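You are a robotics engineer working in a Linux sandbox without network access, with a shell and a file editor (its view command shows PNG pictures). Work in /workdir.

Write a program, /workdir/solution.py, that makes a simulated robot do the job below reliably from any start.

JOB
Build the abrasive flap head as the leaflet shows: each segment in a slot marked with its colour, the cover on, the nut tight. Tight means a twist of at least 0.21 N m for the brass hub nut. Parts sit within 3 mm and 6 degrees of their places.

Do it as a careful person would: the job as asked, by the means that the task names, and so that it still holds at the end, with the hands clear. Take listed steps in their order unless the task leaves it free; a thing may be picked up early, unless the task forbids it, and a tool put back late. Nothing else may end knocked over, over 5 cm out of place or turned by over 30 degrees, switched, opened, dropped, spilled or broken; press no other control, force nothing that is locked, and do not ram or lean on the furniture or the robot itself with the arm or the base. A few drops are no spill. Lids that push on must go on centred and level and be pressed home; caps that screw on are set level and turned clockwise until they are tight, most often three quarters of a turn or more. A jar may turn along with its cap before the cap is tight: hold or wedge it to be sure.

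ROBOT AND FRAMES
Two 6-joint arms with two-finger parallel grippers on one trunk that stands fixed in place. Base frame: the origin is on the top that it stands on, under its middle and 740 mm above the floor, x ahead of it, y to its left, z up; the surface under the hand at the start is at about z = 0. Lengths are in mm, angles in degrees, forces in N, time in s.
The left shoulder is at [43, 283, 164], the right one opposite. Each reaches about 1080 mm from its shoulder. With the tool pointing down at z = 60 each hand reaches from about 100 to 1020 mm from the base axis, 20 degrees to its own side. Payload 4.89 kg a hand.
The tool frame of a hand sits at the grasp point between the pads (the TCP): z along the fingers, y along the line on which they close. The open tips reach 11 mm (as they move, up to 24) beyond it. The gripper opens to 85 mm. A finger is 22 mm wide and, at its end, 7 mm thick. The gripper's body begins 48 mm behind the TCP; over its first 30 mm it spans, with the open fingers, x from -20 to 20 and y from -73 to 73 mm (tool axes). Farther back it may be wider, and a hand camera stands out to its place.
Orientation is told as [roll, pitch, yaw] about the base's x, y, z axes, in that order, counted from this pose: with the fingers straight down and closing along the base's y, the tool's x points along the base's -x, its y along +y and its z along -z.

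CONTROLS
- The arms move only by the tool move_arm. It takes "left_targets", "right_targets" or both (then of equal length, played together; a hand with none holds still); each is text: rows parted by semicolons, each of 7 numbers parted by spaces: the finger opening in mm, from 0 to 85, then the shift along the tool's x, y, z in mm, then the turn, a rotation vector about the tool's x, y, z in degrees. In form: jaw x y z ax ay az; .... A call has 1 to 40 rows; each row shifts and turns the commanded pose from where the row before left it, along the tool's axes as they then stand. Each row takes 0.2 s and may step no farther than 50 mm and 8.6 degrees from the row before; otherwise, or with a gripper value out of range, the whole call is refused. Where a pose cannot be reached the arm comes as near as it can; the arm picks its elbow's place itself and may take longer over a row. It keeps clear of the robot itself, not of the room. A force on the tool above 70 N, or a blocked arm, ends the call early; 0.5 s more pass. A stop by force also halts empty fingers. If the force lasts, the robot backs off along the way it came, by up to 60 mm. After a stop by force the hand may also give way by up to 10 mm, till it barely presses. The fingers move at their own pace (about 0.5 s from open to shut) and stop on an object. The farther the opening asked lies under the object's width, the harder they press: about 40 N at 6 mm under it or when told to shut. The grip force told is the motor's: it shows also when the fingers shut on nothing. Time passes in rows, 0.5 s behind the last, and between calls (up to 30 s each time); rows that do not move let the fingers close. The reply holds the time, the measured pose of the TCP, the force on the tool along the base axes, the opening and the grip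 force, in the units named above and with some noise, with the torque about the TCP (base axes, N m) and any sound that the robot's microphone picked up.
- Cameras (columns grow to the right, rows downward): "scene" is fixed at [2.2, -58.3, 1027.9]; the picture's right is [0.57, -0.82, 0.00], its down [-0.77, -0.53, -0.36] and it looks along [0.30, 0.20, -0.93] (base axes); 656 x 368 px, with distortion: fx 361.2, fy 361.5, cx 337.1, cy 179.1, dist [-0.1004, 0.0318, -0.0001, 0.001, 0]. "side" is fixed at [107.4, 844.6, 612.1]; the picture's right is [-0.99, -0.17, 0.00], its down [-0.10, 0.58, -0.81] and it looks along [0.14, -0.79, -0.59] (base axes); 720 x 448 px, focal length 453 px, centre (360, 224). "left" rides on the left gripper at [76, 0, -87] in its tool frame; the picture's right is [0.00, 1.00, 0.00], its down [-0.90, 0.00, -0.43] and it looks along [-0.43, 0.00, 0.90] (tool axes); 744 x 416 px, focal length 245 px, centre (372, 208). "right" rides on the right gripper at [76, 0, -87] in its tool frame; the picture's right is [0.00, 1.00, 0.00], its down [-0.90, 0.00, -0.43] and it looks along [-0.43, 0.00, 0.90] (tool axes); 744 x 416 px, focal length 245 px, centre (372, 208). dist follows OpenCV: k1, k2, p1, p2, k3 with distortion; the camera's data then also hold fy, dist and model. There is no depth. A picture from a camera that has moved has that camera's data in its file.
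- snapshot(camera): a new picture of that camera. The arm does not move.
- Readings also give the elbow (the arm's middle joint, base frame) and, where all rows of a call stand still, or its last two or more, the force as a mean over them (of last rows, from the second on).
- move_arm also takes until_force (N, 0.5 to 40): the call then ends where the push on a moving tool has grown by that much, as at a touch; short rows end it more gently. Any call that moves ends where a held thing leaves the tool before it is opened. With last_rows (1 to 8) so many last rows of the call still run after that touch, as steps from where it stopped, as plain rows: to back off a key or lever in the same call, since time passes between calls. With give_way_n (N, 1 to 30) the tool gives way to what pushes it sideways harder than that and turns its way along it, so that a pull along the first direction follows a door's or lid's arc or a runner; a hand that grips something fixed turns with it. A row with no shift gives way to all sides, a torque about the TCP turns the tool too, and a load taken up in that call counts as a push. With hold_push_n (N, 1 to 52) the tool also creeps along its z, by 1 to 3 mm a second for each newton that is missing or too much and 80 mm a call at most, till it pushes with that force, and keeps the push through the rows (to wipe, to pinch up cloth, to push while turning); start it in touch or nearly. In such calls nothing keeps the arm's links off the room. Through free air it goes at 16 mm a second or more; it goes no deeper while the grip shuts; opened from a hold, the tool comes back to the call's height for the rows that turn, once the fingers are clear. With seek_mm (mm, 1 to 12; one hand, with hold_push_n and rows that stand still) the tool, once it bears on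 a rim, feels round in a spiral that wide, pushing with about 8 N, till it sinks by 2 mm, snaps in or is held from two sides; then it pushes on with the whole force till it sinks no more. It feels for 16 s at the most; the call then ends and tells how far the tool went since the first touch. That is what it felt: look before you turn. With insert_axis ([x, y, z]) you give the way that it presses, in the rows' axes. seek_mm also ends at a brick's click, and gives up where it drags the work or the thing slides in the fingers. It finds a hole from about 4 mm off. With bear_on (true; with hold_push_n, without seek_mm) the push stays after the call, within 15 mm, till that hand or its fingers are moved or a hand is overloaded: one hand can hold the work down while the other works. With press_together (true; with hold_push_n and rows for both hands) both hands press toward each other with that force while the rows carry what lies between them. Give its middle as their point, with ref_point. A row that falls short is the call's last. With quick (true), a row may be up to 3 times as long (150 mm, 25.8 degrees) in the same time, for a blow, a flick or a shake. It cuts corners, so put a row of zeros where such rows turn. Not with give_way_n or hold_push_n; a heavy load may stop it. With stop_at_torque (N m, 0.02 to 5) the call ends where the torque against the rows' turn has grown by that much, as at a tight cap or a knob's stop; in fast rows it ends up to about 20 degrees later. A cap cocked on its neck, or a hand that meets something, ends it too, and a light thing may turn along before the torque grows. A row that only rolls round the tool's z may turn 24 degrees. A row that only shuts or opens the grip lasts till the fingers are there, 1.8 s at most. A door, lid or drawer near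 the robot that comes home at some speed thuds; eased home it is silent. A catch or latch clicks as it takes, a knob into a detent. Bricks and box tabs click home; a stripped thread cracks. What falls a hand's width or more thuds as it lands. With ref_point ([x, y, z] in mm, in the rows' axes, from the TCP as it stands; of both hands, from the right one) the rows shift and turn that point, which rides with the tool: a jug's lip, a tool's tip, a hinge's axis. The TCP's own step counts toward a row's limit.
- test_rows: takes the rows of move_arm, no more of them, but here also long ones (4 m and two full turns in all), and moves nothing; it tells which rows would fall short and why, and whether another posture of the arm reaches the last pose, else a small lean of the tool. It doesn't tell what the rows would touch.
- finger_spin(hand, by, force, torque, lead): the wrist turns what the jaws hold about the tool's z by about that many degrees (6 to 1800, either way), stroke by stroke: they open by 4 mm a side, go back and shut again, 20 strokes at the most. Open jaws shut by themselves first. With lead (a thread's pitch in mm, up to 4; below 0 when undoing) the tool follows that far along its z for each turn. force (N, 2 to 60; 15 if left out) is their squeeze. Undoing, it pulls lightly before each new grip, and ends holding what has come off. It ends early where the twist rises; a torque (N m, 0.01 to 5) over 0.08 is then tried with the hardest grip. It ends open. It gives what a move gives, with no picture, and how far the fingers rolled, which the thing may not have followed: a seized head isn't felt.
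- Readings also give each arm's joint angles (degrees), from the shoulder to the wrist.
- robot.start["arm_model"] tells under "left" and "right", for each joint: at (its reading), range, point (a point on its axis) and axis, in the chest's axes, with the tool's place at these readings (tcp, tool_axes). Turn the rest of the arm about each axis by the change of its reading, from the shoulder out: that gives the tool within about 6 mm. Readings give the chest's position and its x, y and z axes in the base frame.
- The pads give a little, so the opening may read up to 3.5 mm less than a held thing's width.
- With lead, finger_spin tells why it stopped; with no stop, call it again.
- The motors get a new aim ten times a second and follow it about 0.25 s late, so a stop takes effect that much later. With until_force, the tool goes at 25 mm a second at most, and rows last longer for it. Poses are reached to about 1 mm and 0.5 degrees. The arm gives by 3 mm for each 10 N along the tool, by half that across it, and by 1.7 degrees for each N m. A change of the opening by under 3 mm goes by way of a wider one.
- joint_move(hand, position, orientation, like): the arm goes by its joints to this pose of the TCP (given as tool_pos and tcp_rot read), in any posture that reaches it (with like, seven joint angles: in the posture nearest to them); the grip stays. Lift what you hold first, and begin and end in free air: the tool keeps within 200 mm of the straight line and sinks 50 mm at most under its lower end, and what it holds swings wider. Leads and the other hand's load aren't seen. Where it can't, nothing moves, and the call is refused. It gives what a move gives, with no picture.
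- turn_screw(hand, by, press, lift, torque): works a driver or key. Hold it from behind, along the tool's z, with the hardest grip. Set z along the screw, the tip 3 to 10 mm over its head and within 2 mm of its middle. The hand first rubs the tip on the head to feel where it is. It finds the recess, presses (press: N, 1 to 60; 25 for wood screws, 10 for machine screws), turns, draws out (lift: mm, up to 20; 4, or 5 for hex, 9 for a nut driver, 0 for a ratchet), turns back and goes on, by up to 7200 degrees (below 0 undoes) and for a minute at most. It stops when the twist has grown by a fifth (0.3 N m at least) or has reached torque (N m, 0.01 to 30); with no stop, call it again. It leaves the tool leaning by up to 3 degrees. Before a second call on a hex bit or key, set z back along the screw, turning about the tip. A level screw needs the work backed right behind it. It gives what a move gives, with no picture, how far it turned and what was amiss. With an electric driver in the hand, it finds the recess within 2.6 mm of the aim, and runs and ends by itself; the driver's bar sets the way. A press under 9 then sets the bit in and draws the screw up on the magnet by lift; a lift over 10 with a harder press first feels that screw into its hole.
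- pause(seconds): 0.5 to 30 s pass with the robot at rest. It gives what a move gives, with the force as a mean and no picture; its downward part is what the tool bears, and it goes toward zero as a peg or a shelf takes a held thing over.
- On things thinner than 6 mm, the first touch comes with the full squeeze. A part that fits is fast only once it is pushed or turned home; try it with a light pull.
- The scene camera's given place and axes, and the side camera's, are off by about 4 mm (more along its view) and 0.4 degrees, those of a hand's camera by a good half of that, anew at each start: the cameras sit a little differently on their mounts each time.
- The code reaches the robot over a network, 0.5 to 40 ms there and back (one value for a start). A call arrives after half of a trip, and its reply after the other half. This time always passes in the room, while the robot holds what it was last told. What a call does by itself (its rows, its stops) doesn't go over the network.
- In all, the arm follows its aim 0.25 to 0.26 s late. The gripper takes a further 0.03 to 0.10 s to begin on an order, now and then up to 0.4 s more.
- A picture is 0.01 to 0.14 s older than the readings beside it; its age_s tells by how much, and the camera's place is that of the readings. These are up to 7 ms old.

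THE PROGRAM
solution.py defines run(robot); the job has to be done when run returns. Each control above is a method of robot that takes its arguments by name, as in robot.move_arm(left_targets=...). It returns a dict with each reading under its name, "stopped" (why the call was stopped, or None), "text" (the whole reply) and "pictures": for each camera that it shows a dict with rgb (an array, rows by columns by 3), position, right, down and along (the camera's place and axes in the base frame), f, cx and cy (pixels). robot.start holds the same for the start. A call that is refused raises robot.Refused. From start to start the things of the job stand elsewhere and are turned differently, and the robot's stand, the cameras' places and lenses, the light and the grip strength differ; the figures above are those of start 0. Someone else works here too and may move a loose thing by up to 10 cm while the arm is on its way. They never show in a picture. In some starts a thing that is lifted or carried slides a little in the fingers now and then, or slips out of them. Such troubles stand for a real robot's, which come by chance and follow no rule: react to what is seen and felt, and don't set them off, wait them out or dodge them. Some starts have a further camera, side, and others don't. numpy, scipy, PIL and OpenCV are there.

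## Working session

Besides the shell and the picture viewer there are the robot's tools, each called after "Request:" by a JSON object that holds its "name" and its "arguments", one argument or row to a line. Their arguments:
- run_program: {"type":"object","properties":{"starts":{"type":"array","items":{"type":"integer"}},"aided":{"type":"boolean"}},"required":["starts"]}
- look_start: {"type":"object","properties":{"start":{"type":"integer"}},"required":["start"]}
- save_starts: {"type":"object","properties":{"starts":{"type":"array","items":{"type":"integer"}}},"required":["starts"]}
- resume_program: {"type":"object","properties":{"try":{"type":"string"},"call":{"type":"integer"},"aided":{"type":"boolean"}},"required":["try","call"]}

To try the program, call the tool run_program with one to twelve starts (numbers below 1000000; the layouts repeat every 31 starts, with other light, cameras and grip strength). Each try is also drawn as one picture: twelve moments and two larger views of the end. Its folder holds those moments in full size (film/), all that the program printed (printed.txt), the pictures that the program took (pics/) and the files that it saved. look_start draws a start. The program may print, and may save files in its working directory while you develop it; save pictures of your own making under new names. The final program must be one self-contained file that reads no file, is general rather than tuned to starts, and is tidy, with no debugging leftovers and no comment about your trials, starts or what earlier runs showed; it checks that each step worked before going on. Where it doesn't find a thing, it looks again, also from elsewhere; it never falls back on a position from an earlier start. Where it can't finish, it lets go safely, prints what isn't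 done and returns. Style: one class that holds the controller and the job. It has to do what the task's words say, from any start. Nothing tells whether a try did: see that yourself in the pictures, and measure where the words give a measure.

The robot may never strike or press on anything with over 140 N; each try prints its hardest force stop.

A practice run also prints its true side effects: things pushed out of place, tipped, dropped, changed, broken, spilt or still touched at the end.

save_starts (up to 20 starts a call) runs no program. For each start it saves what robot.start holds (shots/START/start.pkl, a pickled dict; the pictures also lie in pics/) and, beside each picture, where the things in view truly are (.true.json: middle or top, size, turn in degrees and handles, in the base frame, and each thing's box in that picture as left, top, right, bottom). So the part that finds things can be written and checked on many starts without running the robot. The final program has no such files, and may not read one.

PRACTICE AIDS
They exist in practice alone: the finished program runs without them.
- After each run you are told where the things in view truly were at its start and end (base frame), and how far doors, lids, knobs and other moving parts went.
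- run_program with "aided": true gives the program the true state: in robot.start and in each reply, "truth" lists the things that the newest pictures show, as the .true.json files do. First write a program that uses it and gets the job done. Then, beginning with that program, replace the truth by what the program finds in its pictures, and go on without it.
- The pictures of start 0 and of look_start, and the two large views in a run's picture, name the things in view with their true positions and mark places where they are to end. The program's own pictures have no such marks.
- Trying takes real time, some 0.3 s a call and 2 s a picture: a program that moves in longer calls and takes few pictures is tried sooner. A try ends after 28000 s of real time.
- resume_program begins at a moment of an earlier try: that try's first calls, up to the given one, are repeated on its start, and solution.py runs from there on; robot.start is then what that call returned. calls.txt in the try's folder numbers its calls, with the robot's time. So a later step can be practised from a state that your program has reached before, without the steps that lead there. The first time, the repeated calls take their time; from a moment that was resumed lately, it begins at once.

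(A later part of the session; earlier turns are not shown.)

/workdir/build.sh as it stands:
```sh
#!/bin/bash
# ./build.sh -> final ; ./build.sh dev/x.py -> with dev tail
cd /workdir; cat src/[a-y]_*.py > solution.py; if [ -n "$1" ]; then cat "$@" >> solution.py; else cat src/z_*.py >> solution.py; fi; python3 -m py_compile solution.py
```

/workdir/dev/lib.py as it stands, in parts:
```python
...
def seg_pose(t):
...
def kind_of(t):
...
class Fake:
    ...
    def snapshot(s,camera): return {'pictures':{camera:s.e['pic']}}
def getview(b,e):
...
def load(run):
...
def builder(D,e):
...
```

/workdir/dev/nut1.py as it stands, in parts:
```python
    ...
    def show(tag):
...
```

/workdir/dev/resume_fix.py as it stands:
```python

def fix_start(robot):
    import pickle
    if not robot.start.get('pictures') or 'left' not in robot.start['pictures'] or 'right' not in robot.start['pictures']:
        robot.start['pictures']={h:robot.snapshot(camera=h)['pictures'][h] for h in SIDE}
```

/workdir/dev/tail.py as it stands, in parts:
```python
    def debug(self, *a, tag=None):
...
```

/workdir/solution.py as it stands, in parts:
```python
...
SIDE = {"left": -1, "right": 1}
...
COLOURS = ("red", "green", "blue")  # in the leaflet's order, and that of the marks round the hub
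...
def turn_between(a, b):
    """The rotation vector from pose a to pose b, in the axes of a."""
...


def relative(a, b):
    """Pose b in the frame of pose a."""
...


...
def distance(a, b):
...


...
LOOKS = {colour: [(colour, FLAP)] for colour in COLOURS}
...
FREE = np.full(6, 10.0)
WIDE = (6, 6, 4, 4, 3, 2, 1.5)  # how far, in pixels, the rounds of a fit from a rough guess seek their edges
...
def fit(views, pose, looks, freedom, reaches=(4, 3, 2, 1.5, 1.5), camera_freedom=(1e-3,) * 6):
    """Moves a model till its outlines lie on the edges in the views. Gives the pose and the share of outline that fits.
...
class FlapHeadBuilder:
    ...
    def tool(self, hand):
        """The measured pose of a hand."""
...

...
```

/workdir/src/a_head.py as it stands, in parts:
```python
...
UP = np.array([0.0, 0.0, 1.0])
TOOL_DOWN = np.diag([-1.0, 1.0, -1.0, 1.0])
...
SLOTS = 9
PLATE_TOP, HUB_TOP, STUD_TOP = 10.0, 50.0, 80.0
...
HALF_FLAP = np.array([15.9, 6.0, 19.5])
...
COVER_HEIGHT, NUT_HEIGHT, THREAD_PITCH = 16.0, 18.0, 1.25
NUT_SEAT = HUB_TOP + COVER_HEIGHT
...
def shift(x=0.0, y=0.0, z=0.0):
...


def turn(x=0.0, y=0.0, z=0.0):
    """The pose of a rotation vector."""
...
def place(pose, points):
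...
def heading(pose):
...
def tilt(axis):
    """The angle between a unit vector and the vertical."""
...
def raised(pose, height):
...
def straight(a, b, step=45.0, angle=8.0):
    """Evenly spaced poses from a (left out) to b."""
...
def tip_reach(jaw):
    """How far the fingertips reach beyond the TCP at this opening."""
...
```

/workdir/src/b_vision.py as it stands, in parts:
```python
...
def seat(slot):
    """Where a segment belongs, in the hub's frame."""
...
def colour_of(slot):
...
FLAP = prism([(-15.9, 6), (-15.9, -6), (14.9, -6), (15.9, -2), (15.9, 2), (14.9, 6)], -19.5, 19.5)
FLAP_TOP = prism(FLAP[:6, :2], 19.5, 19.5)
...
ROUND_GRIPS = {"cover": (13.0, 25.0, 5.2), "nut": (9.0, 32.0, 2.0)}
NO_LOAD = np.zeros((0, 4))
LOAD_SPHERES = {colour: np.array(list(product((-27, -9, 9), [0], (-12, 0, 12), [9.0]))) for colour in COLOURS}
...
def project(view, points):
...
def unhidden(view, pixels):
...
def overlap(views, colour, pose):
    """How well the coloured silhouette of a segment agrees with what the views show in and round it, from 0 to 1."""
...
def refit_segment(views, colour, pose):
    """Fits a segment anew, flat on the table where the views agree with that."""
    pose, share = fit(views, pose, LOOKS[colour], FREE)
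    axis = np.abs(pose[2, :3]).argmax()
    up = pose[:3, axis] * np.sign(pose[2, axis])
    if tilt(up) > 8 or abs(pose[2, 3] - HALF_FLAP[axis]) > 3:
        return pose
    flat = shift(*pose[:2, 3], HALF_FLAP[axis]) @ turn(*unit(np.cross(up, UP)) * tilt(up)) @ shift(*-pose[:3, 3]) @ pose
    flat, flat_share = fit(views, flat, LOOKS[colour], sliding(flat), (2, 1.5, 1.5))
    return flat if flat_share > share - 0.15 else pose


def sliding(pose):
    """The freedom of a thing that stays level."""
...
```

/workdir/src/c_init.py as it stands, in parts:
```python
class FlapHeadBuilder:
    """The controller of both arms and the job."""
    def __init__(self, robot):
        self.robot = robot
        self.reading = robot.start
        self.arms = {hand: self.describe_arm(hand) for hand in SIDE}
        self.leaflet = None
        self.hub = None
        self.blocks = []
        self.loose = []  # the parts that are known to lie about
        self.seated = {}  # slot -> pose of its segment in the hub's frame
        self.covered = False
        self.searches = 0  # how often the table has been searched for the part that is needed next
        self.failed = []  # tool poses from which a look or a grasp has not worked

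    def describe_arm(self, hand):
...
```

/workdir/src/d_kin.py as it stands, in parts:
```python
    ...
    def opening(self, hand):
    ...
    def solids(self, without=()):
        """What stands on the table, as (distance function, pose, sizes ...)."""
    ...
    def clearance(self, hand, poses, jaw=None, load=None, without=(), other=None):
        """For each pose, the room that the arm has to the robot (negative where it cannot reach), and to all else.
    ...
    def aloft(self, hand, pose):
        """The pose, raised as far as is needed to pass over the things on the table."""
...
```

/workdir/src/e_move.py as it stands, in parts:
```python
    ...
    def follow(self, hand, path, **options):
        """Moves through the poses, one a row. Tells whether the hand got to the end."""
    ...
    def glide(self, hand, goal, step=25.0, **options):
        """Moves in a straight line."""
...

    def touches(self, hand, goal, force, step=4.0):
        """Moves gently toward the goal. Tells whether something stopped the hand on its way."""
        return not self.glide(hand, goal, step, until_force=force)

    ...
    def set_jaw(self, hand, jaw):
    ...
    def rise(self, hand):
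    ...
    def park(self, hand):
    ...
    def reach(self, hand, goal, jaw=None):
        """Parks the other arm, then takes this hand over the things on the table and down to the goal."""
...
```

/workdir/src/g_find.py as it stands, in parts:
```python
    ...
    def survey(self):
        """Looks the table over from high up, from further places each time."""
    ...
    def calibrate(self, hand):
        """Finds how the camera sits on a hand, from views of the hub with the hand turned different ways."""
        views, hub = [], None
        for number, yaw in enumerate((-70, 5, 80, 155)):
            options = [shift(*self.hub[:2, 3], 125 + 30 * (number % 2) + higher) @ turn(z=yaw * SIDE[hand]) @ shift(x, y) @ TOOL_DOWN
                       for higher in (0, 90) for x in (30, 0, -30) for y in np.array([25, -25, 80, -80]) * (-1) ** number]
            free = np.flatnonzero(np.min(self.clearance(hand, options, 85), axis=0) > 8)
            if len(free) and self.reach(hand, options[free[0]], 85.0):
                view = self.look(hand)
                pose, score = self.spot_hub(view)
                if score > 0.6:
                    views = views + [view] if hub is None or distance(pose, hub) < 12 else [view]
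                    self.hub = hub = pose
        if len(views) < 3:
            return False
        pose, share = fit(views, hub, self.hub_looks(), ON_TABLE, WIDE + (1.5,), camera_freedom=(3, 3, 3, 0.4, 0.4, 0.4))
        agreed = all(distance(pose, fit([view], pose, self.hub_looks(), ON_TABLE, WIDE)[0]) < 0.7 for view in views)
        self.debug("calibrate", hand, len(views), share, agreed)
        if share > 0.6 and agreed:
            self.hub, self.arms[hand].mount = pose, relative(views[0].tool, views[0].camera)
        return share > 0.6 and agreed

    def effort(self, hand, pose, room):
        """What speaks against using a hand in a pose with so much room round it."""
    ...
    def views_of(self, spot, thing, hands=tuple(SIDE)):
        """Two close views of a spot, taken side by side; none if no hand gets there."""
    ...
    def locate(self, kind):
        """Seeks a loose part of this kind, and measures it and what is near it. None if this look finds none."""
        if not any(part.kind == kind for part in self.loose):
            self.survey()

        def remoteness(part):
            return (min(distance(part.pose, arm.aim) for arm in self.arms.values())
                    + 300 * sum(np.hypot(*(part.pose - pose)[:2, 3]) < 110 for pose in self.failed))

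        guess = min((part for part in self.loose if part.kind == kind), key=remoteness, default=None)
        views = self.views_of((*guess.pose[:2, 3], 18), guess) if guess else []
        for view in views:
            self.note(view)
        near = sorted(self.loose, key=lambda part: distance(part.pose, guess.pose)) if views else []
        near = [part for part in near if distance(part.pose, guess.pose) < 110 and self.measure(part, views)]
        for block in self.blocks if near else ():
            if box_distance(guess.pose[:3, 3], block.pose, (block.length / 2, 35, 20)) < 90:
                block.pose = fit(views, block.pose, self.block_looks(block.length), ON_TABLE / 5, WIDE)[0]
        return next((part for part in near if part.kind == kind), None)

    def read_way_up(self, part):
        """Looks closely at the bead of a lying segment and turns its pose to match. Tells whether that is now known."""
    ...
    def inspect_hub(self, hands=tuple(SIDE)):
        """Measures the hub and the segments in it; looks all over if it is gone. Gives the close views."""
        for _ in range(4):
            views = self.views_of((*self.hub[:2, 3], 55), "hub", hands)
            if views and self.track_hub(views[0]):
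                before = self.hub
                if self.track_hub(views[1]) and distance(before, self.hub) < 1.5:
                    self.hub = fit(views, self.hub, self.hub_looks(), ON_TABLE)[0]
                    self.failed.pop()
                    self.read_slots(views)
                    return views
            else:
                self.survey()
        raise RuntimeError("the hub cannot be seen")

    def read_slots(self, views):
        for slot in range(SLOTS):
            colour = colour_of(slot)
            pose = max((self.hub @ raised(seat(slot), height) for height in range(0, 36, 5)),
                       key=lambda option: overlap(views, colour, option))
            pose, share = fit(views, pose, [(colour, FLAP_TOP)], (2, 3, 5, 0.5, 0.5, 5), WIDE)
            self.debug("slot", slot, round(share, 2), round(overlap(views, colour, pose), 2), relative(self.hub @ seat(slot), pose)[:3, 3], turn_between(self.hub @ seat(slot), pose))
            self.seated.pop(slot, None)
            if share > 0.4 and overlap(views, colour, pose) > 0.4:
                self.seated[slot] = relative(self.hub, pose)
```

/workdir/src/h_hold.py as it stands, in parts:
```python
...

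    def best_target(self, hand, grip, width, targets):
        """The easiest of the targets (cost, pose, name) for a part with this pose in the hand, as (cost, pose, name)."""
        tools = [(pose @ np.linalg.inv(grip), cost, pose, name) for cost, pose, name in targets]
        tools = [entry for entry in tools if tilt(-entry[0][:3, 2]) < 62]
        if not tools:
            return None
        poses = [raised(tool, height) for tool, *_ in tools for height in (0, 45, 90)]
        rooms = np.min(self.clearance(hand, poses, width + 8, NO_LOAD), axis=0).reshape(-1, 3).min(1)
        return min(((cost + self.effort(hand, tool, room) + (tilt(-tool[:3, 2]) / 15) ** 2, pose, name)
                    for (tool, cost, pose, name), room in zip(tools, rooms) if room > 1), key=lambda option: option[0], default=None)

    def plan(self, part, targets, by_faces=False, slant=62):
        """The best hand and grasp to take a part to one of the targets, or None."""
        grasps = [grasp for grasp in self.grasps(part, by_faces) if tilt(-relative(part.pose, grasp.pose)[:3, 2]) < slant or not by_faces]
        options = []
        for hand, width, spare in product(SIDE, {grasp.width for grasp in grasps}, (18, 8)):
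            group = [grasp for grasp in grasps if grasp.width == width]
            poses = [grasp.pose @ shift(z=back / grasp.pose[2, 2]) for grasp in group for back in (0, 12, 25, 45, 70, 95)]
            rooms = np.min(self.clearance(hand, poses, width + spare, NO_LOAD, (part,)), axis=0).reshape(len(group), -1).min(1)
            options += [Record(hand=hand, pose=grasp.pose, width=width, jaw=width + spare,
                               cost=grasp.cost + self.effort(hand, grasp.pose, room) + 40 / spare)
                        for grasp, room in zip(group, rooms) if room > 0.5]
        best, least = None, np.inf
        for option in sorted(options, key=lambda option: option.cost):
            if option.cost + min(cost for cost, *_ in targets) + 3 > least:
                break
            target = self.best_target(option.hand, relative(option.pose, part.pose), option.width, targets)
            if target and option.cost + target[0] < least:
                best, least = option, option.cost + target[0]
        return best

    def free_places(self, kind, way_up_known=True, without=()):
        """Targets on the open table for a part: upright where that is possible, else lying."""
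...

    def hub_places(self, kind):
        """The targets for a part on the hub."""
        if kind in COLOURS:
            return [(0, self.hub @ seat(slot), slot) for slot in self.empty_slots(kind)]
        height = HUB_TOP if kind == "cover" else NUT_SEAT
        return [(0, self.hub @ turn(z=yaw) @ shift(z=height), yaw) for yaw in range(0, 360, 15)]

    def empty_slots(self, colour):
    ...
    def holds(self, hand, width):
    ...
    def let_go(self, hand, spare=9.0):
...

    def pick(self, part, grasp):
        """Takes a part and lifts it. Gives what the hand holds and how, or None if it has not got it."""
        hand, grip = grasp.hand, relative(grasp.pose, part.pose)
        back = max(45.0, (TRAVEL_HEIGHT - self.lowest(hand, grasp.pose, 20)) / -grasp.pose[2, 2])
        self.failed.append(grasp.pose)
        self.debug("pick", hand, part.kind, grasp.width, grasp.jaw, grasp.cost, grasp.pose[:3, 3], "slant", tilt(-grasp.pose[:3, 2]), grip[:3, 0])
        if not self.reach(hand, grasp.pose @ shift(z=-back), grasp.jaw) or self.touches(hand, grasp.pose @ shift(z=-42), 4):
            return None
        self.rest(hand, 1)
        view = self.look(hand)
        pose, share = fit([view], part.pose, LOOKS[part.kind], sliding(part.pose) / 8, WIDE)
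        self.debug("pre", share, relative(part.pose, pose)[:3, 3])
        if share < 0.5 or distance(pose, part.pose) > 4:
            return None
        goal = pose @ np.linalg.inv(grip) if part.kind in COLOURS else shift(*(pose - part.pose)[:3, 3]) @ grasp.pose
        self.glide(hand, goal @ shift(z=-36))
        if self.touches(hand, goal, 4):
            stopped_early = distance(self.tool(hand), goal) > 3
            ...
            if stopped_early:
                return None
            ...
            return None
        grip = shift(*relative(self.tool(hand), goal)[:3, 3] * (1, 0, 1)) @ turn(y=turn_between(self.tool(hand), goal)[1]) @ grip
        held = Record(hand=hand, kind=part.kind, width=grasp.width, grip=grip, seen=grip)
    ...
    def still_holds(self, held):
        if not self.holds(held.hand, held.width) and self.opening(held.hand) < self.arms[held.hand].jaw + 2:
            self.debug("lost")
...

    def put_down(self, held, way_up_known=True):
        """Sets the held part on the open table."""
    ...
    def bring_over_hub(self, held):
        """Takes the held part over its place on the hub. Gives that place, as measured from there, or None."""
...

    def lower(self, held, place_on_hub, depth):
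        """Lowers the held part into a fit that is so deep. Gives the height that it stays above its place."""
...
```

View /tmp/g.png

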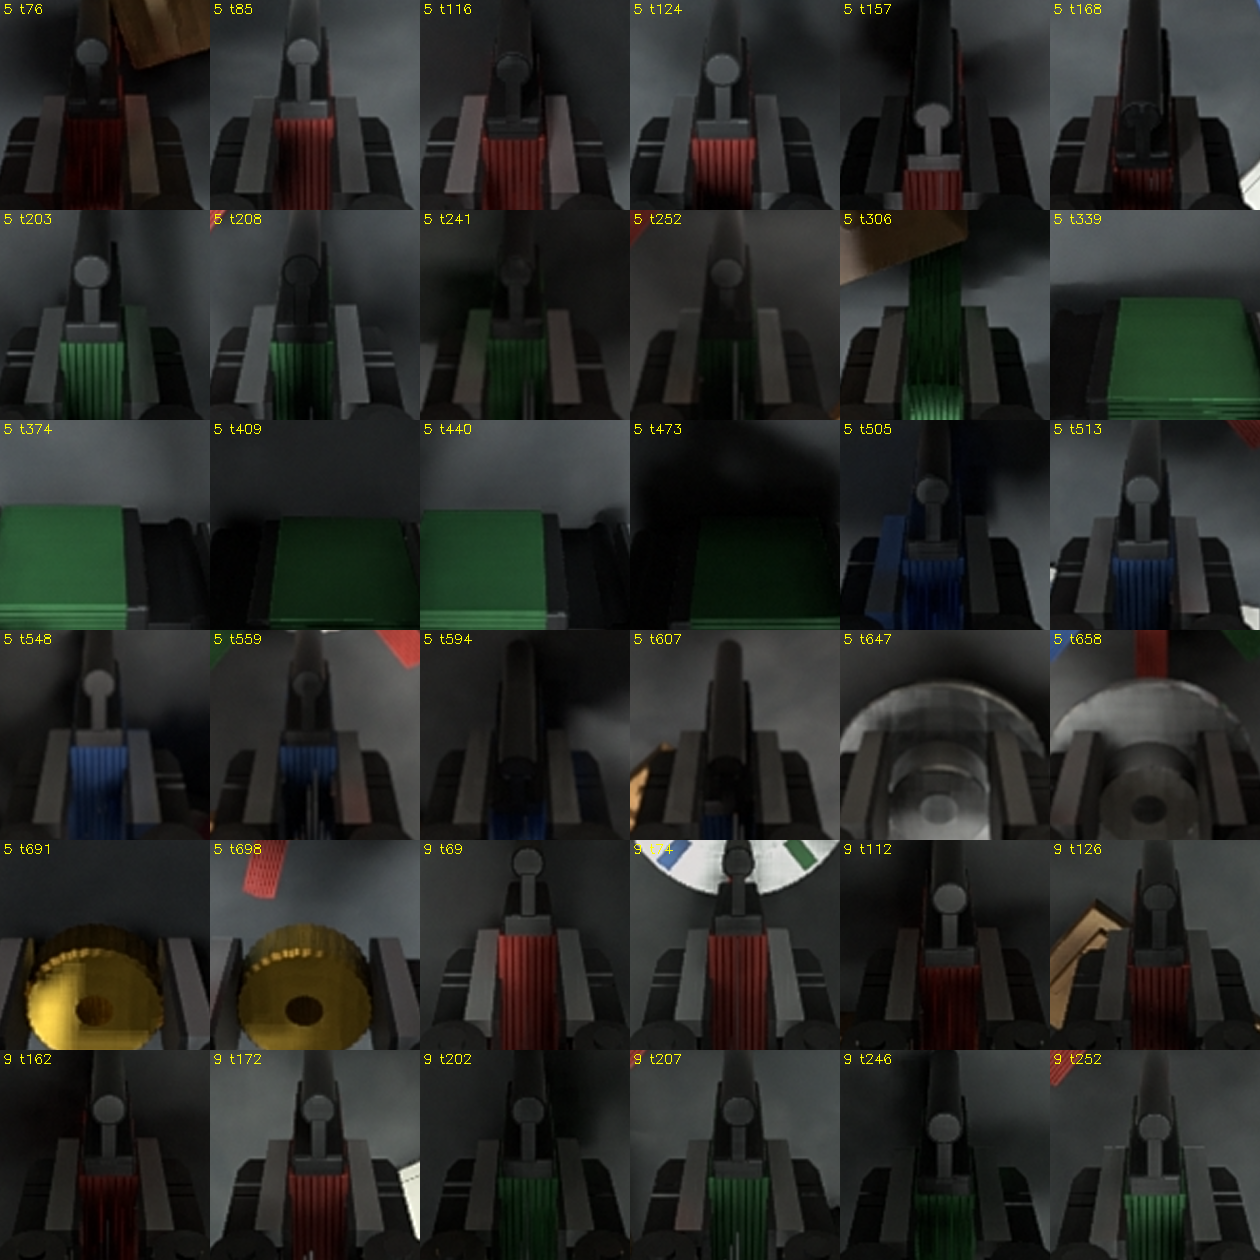

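```bash
cd /workdir && cat > /tmp/a.py <<'EOF'
exec(open('dev/lib.py').read())
from solution import *
D=load('014_start5')
for i,e in enumerate(D['log']):
    t=e['reading']['t']
    if 570<t<625:
        print(i,e['call'],t,e['tag'],e['reading'][e['hand']+'_tool_pos'],e['reading'][e['hand']+'_tcp_rot'],[(x['centre'],x['yaw']) for x in e['truth'] if x['name'].startswith('coarse') and x['centre'][0]<300])
EOF
python3 /tmp/a.py; grep -m1 "changed by as much" runs/014_start9/printed.txt; sed -n 372,388p runs/014_start5/calls.txt | tr '\n' ';'
```

```text
83 352 572.9 ('inspect_hub', 'views_of') [270.5, -10.8, 154.8] [0.3, 0.2, -89.8] [([286.0, 12.0, 30.0], 171.0)]
84 354 574.5 ('inspect_hub', 'views_of') [389.7, -10.7, 155.7] [0.3, 0.2, -89.8] [([286.0, 12.0, 30.0], 171.0)]
85 356 578.5 ('locate', 'views_of') [345.9, -357.5, 120.3] [0.2, -0.3, 0.4] [([286.0, 12.0, 30.0], 171.0)]
86 358 580.1 ('locate', 'views_of') [346.2, -235.8, 118.7] [0.1, -0.1, 0.3] [([286.0, 12.0, 30.0], 171.0)]
87 362 589.5 ('fetch', 'pick') [336.9, -291.4, 76.5] [0.1, -14.9, -153.1] [([286.0, 12.0, 30.0], 171.0)]
88 366 594.0 ('fetch', 'pick') [326.8, -297.5, 36.2] [0.1, -14.9, -153.6] [([286.0, 12.0, 30.0], 171.0)]
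89 372 607.4 ('fit_part', 'bring_over_hub') [301.7, 43.8, 139.7] [-0.2, -14.7, 131.3] [([286.0, 12.0, 30.0], 171.0)]
90 381 620.8 ('inspect_hub', 'views_of') [373.7, 57.7, 155.8] [-0.3, 0.4, 120.5] [([285.0, 10.0, 30.0], -180.0)]
91 383 622.4 ('inspect_hub', 'views_of') [271.5, -3.0, 153.0] [-0.3, 0.0, 120.5] [([285.0, 10.0, 30.0], -180.0)]
92 385 624.7 ('locate', 'views_of') [419.3, -143.7, 120.4] [-0.1, 0.2, 150.2] [([285.0, 10.0, 30.0], -180.0)]
   !! call 50 82.6 stopped in row 13 (right hand): the force on the tool changed by as much as was asked; the commanded pose now lies on the row's line, as far along as the tool got {'head pan, tilt': [-5.8, 65.9]}
372 607.4 s snapshot;373 608.3 s move_arm;374 611.0 s move_arm;375 611.8 s move_arm;376 613.5 s move_arm;377 616.8 s move_arm;378 617.9 s move_arm;379 619.2 s move_arm;380 620.8 s move_arm;381 620.8 s snapshot;382 622.4 s move_arm;383 622.4 s snapshot;384 624.7 s move_arm;385 624.7 s snapshot;386 626.3 s move_arm;387 626.4 s snapshot;388 637.7 s move_arm;
```

```bash
cd /workdir && cat > dev/exp1.py <<'EOF'

def run(robot):
    fix_start(robot)
    b=FlapHeadBuilder(robot); h='right'; b.arms[h].jaw=2.4
    def tr(tag):
        r=robot.snapshot(camera=h); r2=robot.snapshot(camera='left')
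        T={(t['name'][:3],*t['centre'],t['yaw']) for t in r['truth']+r2['truth'] if 'segm' in t['name'] and t['centre'][1]>5 and t['centre'][0]<335}
        print(tag,b.reading[h+'_tool_pos'],b.opening(h),b.reading[h+'_ft_force'],sorted(T))
    tr('start')
    A=b.arms[h].aim
    for d in (15,30,36,43):
        b.glide(h,raised(A,-d),3); tr(d)
    for j in (16,21,25,30,36):
        b.set_jaw(h,j); tr(j)
    b.set_jaw(h,18)
    b.rise(h); tr('up')
EOF
./build.sh dev/resume_fix.py dev/exp1.py
```

```text
(no output)
```

Request:
{"name": "resume_program", "arguments": {
  "try": "014_start5",
  "call": 375,
  "aided": true
}}

```text
start 5: the program ran to its end; ended at 625 s after 35 calls; force stops 0; side effects: none; picture: runs/015_start5/film.png
truly, at the start (base frame, mm): slotted hub middle [257.0, 48.0, 40.0], turned -99.0 degrees; coarse abrasive segment middle [251.0, 153.0, 20.0], turned -18.0 degrees; medium abrasive segment middle [130.0, -120.0, 20.0], turned 11.0 degrees; fine abrasive segment middle [432.0, 213.0, 20.0], turned -115.0 degrees; coarse abrasive segment middle [298.0, -85.0, 20.0], turned -50.0 degrees; medium abrasive segment middle [167.0, 33.0, 20.0], turned 84.0 degrees; fine abrasive segment middle [402.0, -46.0, 20.0], turned 139.0 degrees; coarse abrasive segment middle [316.0, 404.0, 20.0], turned 154.0 degrees; medium abrasive segment middle [166.0, -281.0, 20.0], turned -32.0 degrees; fine abrasive segment middle [328.0, -299.0, 20.0], turned -155.0 degrees; hub cover middle [402.0, -209.0, 8.0], turned 168.0 degrees; brass hub nut middle [342.0, 262.0, 9.0], turned -131.0 degrees; flap head leaflet middle [569.0, -119.0, 133.0], turned -93.0 degrees
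truly, at the end (base frame, mm): slotted hub middle [332.0, 2.0, 40.0], turned -99.0 degrees; coarse abrasive segment middle [288.0, 7.0, 30.0], turned -180.0 degrees; medium abrasive segment middle [295.0, -21.0, 30.0], turned -149.0 degrees; fine abrasive segment middle [376.0, 12.0, 30.0], turned 12.0 degrees; coarse abrasive segment middle [359.0, 37.0, 30.0], turned 52.0 degrees; medium abrasive segment middle [334.0, 47.0, 30.0], turned 82.0 degrees; fine abrasive segment middle [318.0, -39.0, 30.0], turned -108.0 degrees; coarse abrasive segment middle [349.0, -38.0, 30.0], turned -69.0 degrees; medium abrasive segment middle [426.0, 358.0, 20.0], turned 60.0 degrees; fine abrasive segment middle [303.0, 35.0, 30.0], turned 132.0 degrees; hub cover middle [402.0, -209.0, 8.0], turned 168.0 degrees; brass hub nut middle [342.0, 262.0, 9.0], turned -131.0 degrees; ribbed block middle [215.0, 271.0, 10.0], turned -89.0 degrees; ribbed block middle [230.0, -220.0, 10.0], turned -90.0 degrees; flap head leaflet middle [569.0, -119.0, 133.0], turned -93.0 degrees
start [301.3, 39.4, 89.5] 11.7 [-0.4, -1.1, 0.2] [('coa', 286.0, 12.0, 30.0, 171.0), ('fin', 302.0, 39.0, 73.0, 131.0), ('med', 330.0, 49.0, 30.0, 91.0)]
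15 [300.2, 39.4, 74.8] 11.7 [-0.1, 0.6, -0.5] [('coa', 286.0, 12.0, 30.0, 171.0), ('fin', 300.0, 39.0, 58.0, 131.0), ('med', 330.0, 49.0, 30.0, 91.0)]
30 [300.2, 39.0, 59.5] 11.7 [0.3, 0.3, -0.7] [('coa', 286.0, 12.0, 30.0, 171.0), ('fin', 301.0, 39.0, 43.0, 131.0), ('med', 330.0, 49.0, 30.0, 91.0)]
36 [300.2, 39.1, 53.4] 11.7 [-0.2, 0.1, -0.1] [('coa', 286.0, 12.0, 30.0, 171.0), ('fin', 300.0, 39.0, 37.0, 131.0), ('med', 330.0, 49.0, 30.0, 91.0)]
43 [300.7, 38.4, 46.2] 11.7 [-0.9, 0.5, 0.1] [('coa', 286.0, 12.0, 30.0, 171.0), ('fin', 301.0, 38.0, 30.0, 131.0), ('med', 330.0, 49.0, 30.0, 91.0)]
16 [300.7, 38.4, 46.2] 15.5 [-0.1, -0.3, 0.4] [('coa', 285.0, 10.0, 30.0, 180.0), ('fin', 301.0, 38.0, 30.0, 131.0), ('med', 330.0, 49.0, 30.0, 91.0)]
21 [300.7, 38.4, 46.1] 20.8 [0.8, 0.4, 0.4] [('coa', 285.0, 10.0, 30.0, 180.0), ('fin', 301.0, 38.0, 30.0, 131.0), ('med', 330.0, 49.0, 30.0, 91.0)]
25 [300.8, 38.5, 46.2] 24.9 [-0.2, 1.2, 0.3] [('coa', 285.0, 10.0, 30.0, -179.0), ('fin', 301.0, 38.0, 30.0, 131.0), ('med', 331.0, 50.0, 30.0, 84.0)]
30 [300.4, 38.9, 46.1] 28.9 [-1.2, 2.5, -0.1] [('coa', 285.0, 9.0, 30.0, -178.0), ('fin', 301.0, 38.0, 30.0, 132.0), ('med', 332.0, 50.0, 30.0, 80.0)]
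36 [300.7, 38.4, 45.8] 35.1 [-0.9, 1.0, -0.7] [('coa', 288.0, 6.0, 30.0, -178.0), ('fin', 303.0, 35.0, 30.0, 132.0), ('med', 334.0, 47.0, 30.0, 81.0)]
up [300.5, 39.6, 117.5] 18.3 [0.3, -0.5, 0.4] [('coa', 288.0, 7.0, 30.0, -180.0), ('fin', 303.0, 35.0, 30.0, 132.0), ('med', 334.0, 47.0, 30.0, 82.0)]
```

```bash
cd /workdir && cat > /tmp/a.py <<'EOF'
exec(open('dev/lib.py').read())
from solution import *
print({tuple(sorted(pickle.load(open(f,'rb'))['pictures']['left'].keys())) for f in glob.glob('shots/*/start.pkl')})
for r in ('014_start28','014_start9'):
  D=load(r);b0=FlapHeadBuilder(Fake(D))
  for h in SIDE:
    m=D['log'][-1]['state']['arms'][h].mount; print(h,relative(b0.arms[h].mount,m)[:3,3],turn_between(b0.arms[h].mount,m),D['start']['pictures'][h]['f'])
  prev=None
  for i,e in enumerate(D['log']):
    if e['tag']!=('locate','views_of'): prev=None;continue
    b=builder(D,e);v=getview(b,e);h=e['hand']
    d=np.array(e['pic']['position'])-(v.tool@b0.arms[h].mount)[:3,3]
    if prev is None: prev=v,d;continue
    o=[]
    for t in e['truth']:
        k=kind_of(t)
        if k in COLOURS and np.hypot(*((v.tool+prev[0].tool)[:2,3]/2-t['centre'][:2]))<100 and t['centre'][2] in (6,20):
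            P=seg_pose(t);Q,s=fit([prev[0],v],P,LOOKS[k],FREE,WIDE);o.append((np.round((Q-P)[:3,3],1).tolist(),round(s,2)))
    print(i,round(e['reading']['t']),h,v.tool[:3,3],'base %.0f'%distance(v.tool,prev[0].tool),'dd',d-prev[1],e['pic'].get('age_s'),o);prev=None
EOF
python3 /tmp/a.py
```

```text
{('age_s', 'along', 'cx', 'cy', 'down', 'f', 'position', 'rgb', 'right')}
left [1.54 1.89 2.59] [0.36 0.1  0.16] 244.7
right [-1.44 -0.75  5.28] [ 0.26  0.22 -0.42] 244.7
13 60 right [324.6  85.3 119.3] base 120 dd [-0.25  0.01  0.13] 0.096 [([0.2, 0.3, 0.9], 0.9), ([-0.5, 0.1, 1.0], 0.91)]
20 115 right [215.5 -23.3 117.9] base 119 dd [-0.2  0.1  0.2] 0.101 [([-0.8, -0.8, 1.6], 0.94)]
27 158 left [405.3 292.8 117.3] base 118 dd [ 0.11 -0.03 -0.04] 0.078 [([-0.1, 0.0, 0.1], 0.97)]
32 210 right [ 418.5 -338.4  120.3] base 118 dd [ 0.1  -0.33 -0.2 ] 0.078 [([0.5, -0.7, 0.9], 0.76)]
41 290 left [292.8 -84.4 117.4] base 118 dd [ 0.2  0.4 -0.1] 0.085 [([-0.4, -0.2, 1.1], 0.91)]
48 339 left [429.  188.2 117. ] base 119 dd [ 0.37  0.05 -0.16] 0.076 [([0.3, -0.1, 0.1], 0.83)]
55 390 left [309.5  -3.6 116.1] base 121 dd [ 0.57 -0.38 -0.07] 0.088 [([-0.5, -0.3, 0.2], 0.81)]
62 438 right [210.7 102.2 117.6] base 119 dd [-0.21  0.04 -0.23] 0.074 [([-0.2, 0.4, 0.9], 0.96)]
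69 485 right [ 280.4 -251.   117.9] base 120 dd [-0.08  0.22 -0.27] 0.087 [([-0.8, 0.1, 0.7], 0.94)]
76 529 right [ 280.5 -209.5  117.9] base 120 dd [ 0.16 -0.31  0.33] 0.097 [([0.2, -0.0, 0.4], 0.95)]
83 571 right [ 85.2 -97.2 118.9] base 120 dd [-0.33 -0.3   0.2 ] 0.073 [([-0.3, -0.9, 1.1], 0.97)]
90 614 left [343.4 389.7 117.1] base 119 dd [-0.04  0.05 -0.05] 0.076 [([0.1, 0.8, 3.9], 0.8)]
101 701 left [282.7  20.5 119.9] base 121 dd [0.2 0.4 0.2] 0.07 [([-0.5, 0.3, 2.2], 0.85)]
110 783 left [232.8 -57.  116.2] base 120 dd [-0.08  0.63 -0.1 ] 0.091 [([-0.7, -0.6, 0.1], 0.92)]
115 834 right [184.5  52.  115.5] base 119 dd [ 0.   0.1 -0.1] 0.078 [([-0.0, -0.2, 0.7], 0.97)]
122 890 right [ 339.7 -153.   116.6] base 121 dd [0.05 0.06 0.13] 0.103 []
129 927 right [402.9 175.8 119.5] base 119 dd [-0.3 -0.   0. ] 0.099 []
left [-0.21  2.19  1.44] [ 0.33  0.22 -0.01] 244.7
right [-1.63  0.86 -0.78] [-0.17 -0.04  0.03] 244.7
13 58 right [ 166.5 -132.4  118.4] base 118 dd [-0.18  0.04  0.26] 0.091 [([-0.1, 0.5, 1.0], 0.87)]
20 96 right [355.8  57.6 118.9] base 122 dd [ 0.31 -0.11  0.24] 0.076 [([-0.0, -0.5, 1.0], 0.93), ([-0.5, -0.2, 0.8], 0.83)]
27 153 right [367.1  74.1 121.6] base 123 dd [-0.05  0.42  0.03] 0.077 [([0.3, 0.4, 0.7], 0.82), ([-0.1, -0.4, 0.5], 0.98)]
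34 191 right [373.9  33.9 119. ] base 122 dd [0.03 0.06 0.1 ] 0.086 [([-0.3, -0.7, 0.0], 0.91)]
41 228 right [ 368.5 -301.1  114.6] base 118 dd [-0.3  -0.23  0.1 ] 0.088 [([-0.1, 0.2, 0.4], 0.94)]
48 280 right [328.9 232.3 114.7] base 120 dd [ 0.3  0.1 -0.2] 0.073 [([-0.7, 0.4, 0.7], 0.91)]
55 321 right [222.   29.3 116.7] base 117 dd [-0.13 -0.21 -0.24] 0.084 [([-0.4, 0.4, 1.1], 0.97)]
62 367 right [ 219.2 -271.   118.8] base 118 dd [-0.15 -0.19  0.04] 0.09 [([0.1, 0.3, 0.8], 0.95)]
66 405 left [348.2 360.2 109.5] base 118 dd [ 0.28  0.46 -0.08] 0.098 [([0.1, -0.0, 0.2], 0.91)]
73 449 right [328.   43.8 118.4] base 120 dd [-0.31  0.09 -0.04] 0.078 [([0.1, -0.1, 0.8], 0.98)]
80 483 right [165.2   6.2 119.8] base 122 dd [-0.05 -0.34 -0.09] 0.077 []
87 536 left [169.3  49.2 121.5] base 122 dd [-0.18 -0.26  0.03] 0.104 []
```

```bash
cd /workdir && python3 - <<'EOF'
import re
def sub(f,a,b):
    s=open(f).read(); assert s.count(a)==1,(f,a,s.count(a)); open(f,'w').write(s.replace(a,b))
sub('src/e_move.py','''    def touches(self''','''    def settle(self, hand, goal):
        """Moves straight to a pose in free air, and once more by what is then missing."""
        self.glide(hand, goal)
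        tool = self.tool(hand)
        askew = np.linalg.norm(turn_between(tool, goal)) > 0.8
        if askew or distance(tool, goal) > 0.8:
            self.arms[hand].aim = tool if askew else shift(*(tool - goal)[:3, 3]) @ goal
            self.glide(hand, goal)

    def touches(self''')
sub('src/b_vision.py','abs(pose[2, 3] - HALF_FLAP[axis]) > 3:','abs(pose[2, 3] - HALF_FLAP[axis]) > 5:')
sub('src/b_vision.py','''    flat, flat_share = fit(views, flat, LOOKS[colour], sliding(flat), (2, 1.5, 1.5))
    return flat if flat_share > share - 0.15 else pose''','''    flat, flat_share = fit(views, flat, LOOKS[colour], sliding(flat), (3, 2, 1.5, 1.5))
    return flat if flat_share > share - 0.15 or tilt(up) < 3.5 else pose''')
sub('src/g_find.py','''        for number, yaw in enumerate((-70, 5, 80, 155)):
            options = [shift(*self.hub[:2, 3], 125 + 30 * (number % 2) + higher) @ turn(z=yaw * SIDE[hand]) @ shift(x, y) @ TOOL_DOWN
                       for higher in (0, 90) for x in (30, 0, -30) for y in np.array([25, -25, 80, -80]) * (-1) ** number]
''','''        for yaw, x, y, z in ((-70, 35, 70, 125), (-10, -90, -40, 125), (45, 30, -70, 155), (100, -90, 50, 155), (155, 35, 0, 125)):
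            options = [shift(*self.hub[:2, 3], z + higher) @ turn(z=yaw * SIDE[hand] + aside) @ shift(x * near, y * near) @ TOOL_DOWN
                       for higher in (0, 90) for near in (1, 0.4, -0.4) for aside in (0, 25, -25)]
''')
sub('src/g_find.py','''                    self.read_slots(views)
                    return views
''','''                    self.read_slots(views)
                    self.read_stud(views)
                    return
''')
sub('src/g_find.py','''looks all over if it is gone. Gives the close views."""''','''looks all over if it is gone."""''')
s=open('src/g_find.py').read()
s=s[:s.index('    def read_slots')]+'''    def read_slots(self, views):
        """Notes how the segments sit in those slots that the views show."""
        for slot in range(SLOTS):
            colour, home = colour_of(slot), self.hub @ seat(slot)
            if not all(unhidden(view, project(view, place(home, FLAP_TOP))).all() for view in views):
                continue
            pose = max((raised(home, height) for height in range(0, 36, 5)), key=lambda option: overlap(views, colour, option))
            pose, share = fit(views, pose, [(colour, FLAP_TOP)], (2, 3, 5, 0.5, 0.5, 5), WIDE)
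            self.debug("slot", slot, round(share, 2), round(overlap(views, colour, pose), 2), relative(home, pose)[:3, 3], turn_between(home, pose)[2])
            if share > 0.4 and overlap(views, colour, pose) > 0.4:
                self.seated[slot] = relative(self.hub, pose)
            elif overlap(views, colour, home) < 0.4:
                self.seated.pop(slot, None)

    def read_stud(self, views):
        """Notes whether the cover is on, and how high the nut sits on the stud."""
        if self.nut_height is None and len(self.seated) == SLOTS:
            home = raised(self.hub, HUB_TOP)
            pose, share = fit(views, home, LOOKS["cover"], FREE)
            self.debug("cover", share, relative(home, pose)[:3, 3], tilt(pose[:3, 2]))
            self.covered = self.covered or share > 0.45 and distance(pose, home) < 3
        if self.covered:
            trials = [fit(views, raised(self.hub, NUT_SEAT + above), LOOKS["nut"], (1, 1, 5, 1, 1, 1)) for above in (0, 4, 8)]
            pose, share = max(trials, key=lambda trial: trial[1])
            self.debug("nut", share, relative(self.hub, pose)[:3, 3], tilt(pose[:3, 2]))
            self.nut_height = pose[2, 3] if share > 0.5 else None
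'''
open('src/g_find.py','w').write(s)
sub('src/c_init.py','''        self.covered = False
''','''        self.covered = False
        self.nut_height = None  # of the nut's underside, once it is on the stud
        self.tight = False
''')
f='src/h_hold.py'
sub(f,'''    def best_target(self, hand, grip, width, targets):''','''    def best_target(self, hand, grip, width, targets, without=()):''')
sub(f,'''self.clearance(hand, poses, width + 8, NO_LOAD), axis=0)''','''self.clearance(hand, poses, width + 14, NO_LOAD, without), axis=0)''')
sub(f,'''option.width, targets)
            if target''','''option.width, targets, (part,))
            if target''')
s=open(f).read()
a=s.index('        self.glide(hand, goal @ shift(z=-36))'); b=s.index('        grip = shift(*relative(self.tool(hand), goal)')
s=s[:a]+'''        if not self.close_on(hand, goal, grasp.width):
            return None
'''+s[b:]
s=s.replace('''    def pick(self, part, grasp):''','''    def close_on(self, hand, goal, width):
        """Feels its way forward to a grasp and shuts the fingers. Backs off and tells so unless they hold the width."""
        jaw = self.arms[hand].jaw
        self.settle(hand, goal @ shift(z=-36))
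        if self.touches(hand, goal, 4):
            self.debug("touched", relative(goal, self.tool(hand))[:3, 3])
            self.glide(hand, self.arms[hand].aim @ shift(z=-1.5))
        if distance(self.tool(hand), goal) < 4.5:
            self.set_jaw(hand, 0)
            self.debug("closed", self.opening(hand), self.reading[hand + "_gripper_force"], self.reading[hand + "_ft_force"], relative(goal, self.tool(hand))[:3, 3])
            if self.holds(hand, width):
                return True
            self.set_jaw(hand, jaw)
        self.glide(hand, goal @ shift(z=-45))
        return False

    def pick(self, part, grasp):''')
s=s.replace('''        if not self.holds(held.hand, held.width) and self.opening(held.hand) < self.arms[held.hand].jaw + 2:''','''        if self.opening(held.hand) < 2:''')
s=s[:s.index('    def lower(self')]+'''    def lower(self, held, place_on_hub, rim, enough):
        """Lowers the held part onto its place, feeling round for the way in. Tells whether it went in.

        Off the way in, it stops at the height of the rim above its place; it is in once it is lower than enough.
        """
        hand, goal = held.hand, place_on_hub @ np.linalg.inv(held.grip)
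        self.settle(hand, self.aloft(hand, goal))
        if self.touches(hand, raised(goal, rim + 4), 4):
            self.glide(hand, raised(self.arms[hand].aim, 3))
        clear = self.arms[hand].aim[2, 3] - goal[2, 3]
        self.settle(hand, raised(goal, clear))
        offsets, best, lowest = list(1.2 * np.array(list(product(range(-3, 4), range(-2, 3), [0])))), np.zeros(3), np.inf
        for _ in range(13):
            offset = offsets.pop(np.argmin(np.linalg.norm((offsets - 0.9 * best) * (1, 1.3, 1), axis=1)))
            aim = shift(*place(turn(z=heading(goal)), offset)) @ goal
            if offset.any():
                self.glide(hand, raised(aim, clear))
            if not self.touches(hand, raised(aim, rim - 6), 5, 1.5):
                self.touches(hand, raised(aim, -8), 8, 3)
            height = self.tool(hand)[2, 3] - goal[2, 3]
            self.debug("lower", offset, height, self.reading[hand + "_ft_force"], (self.tool(hand) - goal)[:2, 3])
            if height < enough:
                return True
            if height < lowest - 0.4:
                best, lowest = offset, height
            self.glide(hand, raised(aim, clear), 8)
        return False
'''
open(f,'w').write(s)
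EOF
cat > src/i_job.py <<'EOF'

    # ------------------------------------------------------------------ the job

    def set_aside(self, part):
        """Takes a part to the open table, and stands it upright there if it can."""
        known = part.kind not in COLOURS or tilt(part.pose[:3, 2]) < 50 or self.read_way_up(part)
        grasp = self.plan(part, self.free_places(part.kind, known, (part,)))
        held = grasp and self.pick(part, grasp)
        if held:
            self.put_down(held, known)

    def has_room(self, kind, without=()):
        """Whether a hand that points down could put a part of this kind on the hub."""
        middle, width = (0.0, 2 * HALF_FLAP[1]) if kind in COLOURS else ROUND_GRIPS[kind][:2]
        grip = np.linalg.inv(shift(z=middle + tip_reach(width) - 8) @ TOOL_DOWN)
        return any(self.best_target(hand, grip, width, self.hub_places(kind, without), without) for hand in SIDE)

    def make_room(self, kind):
        """Clears away what lies in the way of a part of this kind, or else moves the hub."""
        near = sorted((part for part in self.loose if distance(part.pose, self.hub) < 150),
                      key=lambda part: (not self.has_room(kind, (part,)), distance(part.pose, self.hub)))
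        self.debug("make room", kind, [part.kind for part in near])
        if near and self.has_room(kind, near):
            part = self.examine(near[0])
            if part and not self.has_room(kind):
                self.set_aside(part)
        else:
            self.inspect_hub()
            if not self.has_room(kind, near):
                self.move_hub(kind, near)
                self.inspect_hub()

    def move_hub(self, kind, without):
        """Slides and turns the hub by its stud, as little as is needed to put a part of this kind on it."""
        start = self.hub
        moves = sorted(product((0, 20, 45, 80), range(0, 360, 45), (0, 25, -25, 60, -60, 100, -100)),
                       key=lambda move: move[0] + abs(move[2]))
        for far, direction, angle in (move for move in moves if move[0] or not move[1]):
            way = straight(start, shift(*place(turn(z=direction), (far, 0, 0))) @ start @ turn(z=angle), 8, 6)
            middles = np.array([start] + way)[:, :3, 3] + 10 * UP
            gaps = np.min([function(middles, *shape) for function, *shape in self.solids(("hub",))], axis=0)
            self.hub = way[-1]
            serves = gaps.min() >= min(gaps[0], 76) and self.has_room(kind, without)
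            self.hub = start
            for hand, yaw in product(SIDE, range(0, 360, 30)) if serves else ():
                poses = [pose @ shift(z=HUB_TOP + 29) @ turn(z=yaw) @ TOOL_DOWN for pose in [start] + way]
                room = np.min(self.clearance(hand, poses + [raised(pose, 45) for pose in poses], 30, NO_LOAD, ("hub",)))
                if room > 8 and self.reach(hand, raised(poses[0], 40), 30.0) and self.close_on(hand, poses[0], 8):
                    self.debug("move hub", far, direction, angle, hand, yaw)
                    self.follow(hand, [raised(pose, 2) for pose in poses] + poses[-1:])
                    self.let_go(hand, 20)
                    return

    def fit_part(self, kind):
        """One go at putting a part on the hub. If it lies badly or has no room, sets that right instead."""
        if not self.has_room(kind):
            self.make_room(kind)
            return
        part = self.locate(kind)
        if part is None:
            return
        grasp = tilt(part.pose[:3, 2]) < 50 and self.plan(part, self.hub_places(kind, (part,)), True, 5 if kind == "nut" else 35)
        if not grasp:
            self.set_aside(part)
            return
        held = self.pick(part, grasp)
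        if held is None:
            return
        place_on_hub = self.bring_over_hub(held)
        if place_on_hub is None or not self.lower(held, place_on_hub, *ENTRIES[kind]):
            self.put_down(held)
            return
        self.let_go(held.hand)
        self.inspect_hub()

    def crooked_slots(self):
        return [slot for slot, pose in self.seated.items()
                if distance(seat(slot), pose) > 2.6 or abs(heading(relative(seat(slot), pose))) > 4]

    def press_home(self, slot):
        """Takes hold of a segment that sits askew or high in its slot, sets it straight and pushes it down."""
        self.inspect_hub()
        if slot not in self.crooked_slots():
            return
        part, home = Record(kind=colour_of(slot), pose=self.hub @ self.seated.pop(slot)), self.hub @ seat(slot)
        grasp = self.plan(part, [(0, home, slot)], True, 20)
        self.seated[slot] = relative(self.hub, part.pose)
        if grasp and self.reach(grasp.hand, grasp.pose @ shift(z=-45), 24.0) and self.close_on(grasp.hand, grasp.pose, grasp.width):
            goal = home @ relative(part.pose, grasp.pose)
            self.glide(grasp.hand, raised(goal, max(0, (part.pose - home)[2, 3])), 2)
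            self.touches(grasp.hand, raised(goal, -5), 10, 2)
            self.let_go(grasp.hand)
        self.inspect_hub()

    def nut_stroke(self, height):
        """The hand that can turn the nut farthest in one go, the pose from which, and by how much."""
        poses = [self.hub @ shift(z=height) @ TOOL_DOWN @ turn(z=angle) for angle in range(0, 360, 8)]
        strokes = []
        for hand in SIDE:
            rooms = [self.clearance(hand, [raised(pose, up) for pose in poses], 50, NO_LOAD, ("hub",)) for up in (-10, 40)]
            blocked = np.append(np.tile(np.min(rooms, axis=(0, 1)) < 5, 2), True)
            strokes += [(min(8 * blocked[first:].argmax() - 8, 296), -self.effort(hand, pose, 50), hand, pose)
                        for first, pose in enumerate(poses)]
        angle, _, hand, pose = max(strokes, key=lambda stroke: stroke[:2])
        return hand, pose, angle

    def tighten(self):
        """Runs the nut down and tightens it, pressing on it so that the table holds the hub."""
        hand, start, stroke = self.nut_stroke(self.nut_height + NUT_GRIP_HEIGHT)
        arm, width = self.arms[hand], ROUND_GRIPS["nut"][1]
        if stroke < 40 or not self.reach(hand, raised(start, 40), width + 14) or not self.close_on(hand, start, width):
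            self.failed.append(start)
            self.inspect_hub()
            return
        snug, push, left = False, 12, self.nut_height - NUT_SEAT
        for _ in range(40):
            step, torque = (2, TIGHT_TORQUE) if snug else (8, TIGHT_TORQUE / 2)
            path = [arm.aim @ turn(z=angle) for angle in (0, 0, *range(0, min(stroke, 37 * step) + 1, step))]
            before = self.reading[hand + "_joint angles"][-1]
            self.follow(hand, path, hold_push_n=push, stop_at_torque=torque)
            turned = abs(self.reading[hand + "_joint angles"][-1] - before)
            resisted = "torque" in (self.reading["stopped"] or "")
            self.debug("stroke", snug, push, turned, resisted, self.tool(hand)[:3, 3] - start[:3, 3], self.reading[hand + "_ft_force"], self.reading[hand + "_wrist_torque"], self.opening(hand))
            self.set_jaw(hand, width + 14)
            arm.aim = self.tool(hand)
            left -= THREAD_PITCH * turned / 360
            if snug and resisted or left < -4 or push > 24:
                break
            push += 4 * (snug or resisted)
            snug = snug or resisted
            rows = int(turned // 23) + 1
            self.follow(hand, [arm.aim @ turn(z=-turned * row / rows) for row in range(1, rows + 1)])
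            start = raised(start, NUT_SEAT + max(left, 0) + NUT_GRIP_HEIGHT - start[2, 3])
            self.settle(hand, start)
            self.set_jaw(hand, 0)
            if not self.holds(hand, width):
                self.set_jaw(hand, width + 14)
                snug = False
                break
        self.inspect_hub()
        self.tight = snug and resisted and self.nut_height is not None and self.nut_height < NUT_SEAT + 2.8

    def prepare(self):
        """Finds the hub and the parts, and how the cameras sit."""
        self.survey()
        for hand, arm in self.arms.items():
            arm.calibrated = arm.calibrated or self.hub is not None and self.calibrate(hand)

    def steps(self):
        """What is left to do, in order, as (words, method, arguments ...)."""
        steps = [("find the hub", self.prepare)] * (not all(arm.calibrated for arm in self.arms.values()))
        steps += [(f"set a {colour_of(slot)} segment straight", self.press_home, slot) for slot in self.crooked_slots()]
        steps += [(f"put a {colour} segment in", self.fit_part, colour) for colour in COLOURS for _ in self.empty_slots(colour)]
        steps += [("put the cover on", self.fit_part, "cover")] * (not self.covered)
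        steps += [("put the nut on", self.fit_part, "nut")] * (self.nut_height is None)
        return steps + [("tighten the nut", self.tighten)] * (not self.tight)

    def build(self):
        for hand in SIDE:
            self.glide(hand, raised(self.arms[hand].aim, max(0, 400 - self.arms[hand].aim[2, 3])), 40)
        fewest, goes = len(self.steps()), 0
        while self.steps() and goes < MOST_GOES:
            _, method, *arguments = self.steps()[0]
            self.debug("STEP", _, goes)
            method(*arguments)
            goes += 1
            if len(self.steps()) < fewest:
                fewest, goes, self.failed, self.searches = len(self.steps()), 0, [], 0

    def work(self):
        """Does the job as far as it can be done, and takes the hands away."""
        try:
            self.build()
        except (RuntimeError, self.robot.Refused) as trouble:
            print("Stopped:", trouble)
        for hand, arm in self.arms.items():
            if len(arm.load):
                self.touches(hand, raised(arm.aim, -self.lowest(hand, arm.aim)), 3)
            if arm.jaw == 0:
                self.let_go(hand)
            self.park(hand)
        print("Not done: " + ", ".join(step[0] for step in self.steps()) if self.steps() else "The flap head is built.")
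EOF
python3 - <<'EOF'
def sub(f,a,b):
    s=open(f).read(); assert s.count(a)==1,(f,a,s.count(a)); open(f,'w').write(s.replace(a,b))
import os; os.chdir('/workdir')
sub('src/b_vision.py','''NO_LOAD = np''','''# Putting on: how far above its place a part meets the rim of its fit, and below which height it has gone in.
ENTRIES = {**dict.fromkeys(COLOURS, (HUB_TOP - PLATE_TOP, 15.0)), "cover": (STUD_TOP - HUB_TOP, 15.0), "nut": (STUD_TOP - NUT_SEAT, 10.0)}
NUT_GRIP_HEIGHT = 26.0  # of the TCP above the nut's underside
TIGHT_TORQUE = 0.32  # N m; the job asks for 0.21
MOST_GOES = 14  # at one step
NO_LOAD = np''')
sub('src/h_hold.py','''    def hub_places(self, kind):
        """The targets for a part on the hub."""
        if kind in COLOURS:
            return [(0, self.hub @ seat(slot), slot) for slot in self.empty_slots(kind)]
''','''    def hub_places(self, kind, without=()):
        """The targets for a part on the hub."""
        if kind in COLOURS:
            places = [(0, self.hub @ seat(slot), slot) for slot in self.empty_slots(kind)]
            return [target for target in places
                    if all(function(place(target[1], FLAP), *shape).min() > 1 for function, *shape in self.solids(("hub", *without)))]
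''')
sub('src/h_hold.py','''            if option.cost + min(cost for cost, *_ in targets) + 3 > least:''','''            if option.cost + min((cost for cost, *_ in targets), default=0) + 3 > least:''')
sub('src/g_find.py','''        views = self.views_of((*guess.pose[:2, 3], 18), guess) if guess else []
        for view in views:''','''        return guess and self.examine(guess)

    def examine(self, guess):
        """Measures the parts round one that has been glimpsed. Gives the nearest of its kind, or None."""
        views = self.views_of((*guess.pose[:2, 3], 18), guess)
        for view in views:''')
sub('src/g_find.py','''if part.kind == kind), None)

    def read_way_up''','''if part.kind == guess.kind), None)

    def read_way_up''')
EOF
cat > src/z_run.py <<'EOF'


def run(robot):
    FlapHeadBuilder(robot).work()
EOF
cat > dev/sum.py <<'EOF'
# summary of runs: python3 dev/sum.py 016
import sys,glob,re
for d in sorted(glob.glob(f'runs/{sys.argv[1]}_*'),key=lambda d:int(d.split('start')[1])):
    L=[l.rstrip() for l in open(d+'/printed.txt') if l.strip() and not l.startswith('   pic')]
    W=[l.split() for l in L];o=[]
    for l,w in zip(L,W):
        if len(w)<2: o.append(l);continue
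        if w[1]=='STEP' and w[-1]!='0' or 'straight' in l: o.append(f"{w[0]}:{w[4]}{'!' if 'straight' in l else ''}#{w[-1]}")
        elif w[1] in('lost','touched','make','move','slipped'): o.append(f"{w[0]}:{w[1].upper()}")
        elif w[1]=='put': o.append('put%s'%('L' if float(w[-1])>45 else ''))
        elif w[1]=='lower' and '[0.0, 0.0, 0.0]' not in l[:32]: o.append('+')
        elif w[0]=='!!': o.append('!!'+' '.join(w[3:])[:110]+';')
        elif w[0] in('Stopped:','Not','The','CRASH') or 'Error' in w[0]: o.append(l[:90])
    print(d[5:],' '.join(o))
EOF
./build.sh dev/tail.py
```

```text
(no output)
```

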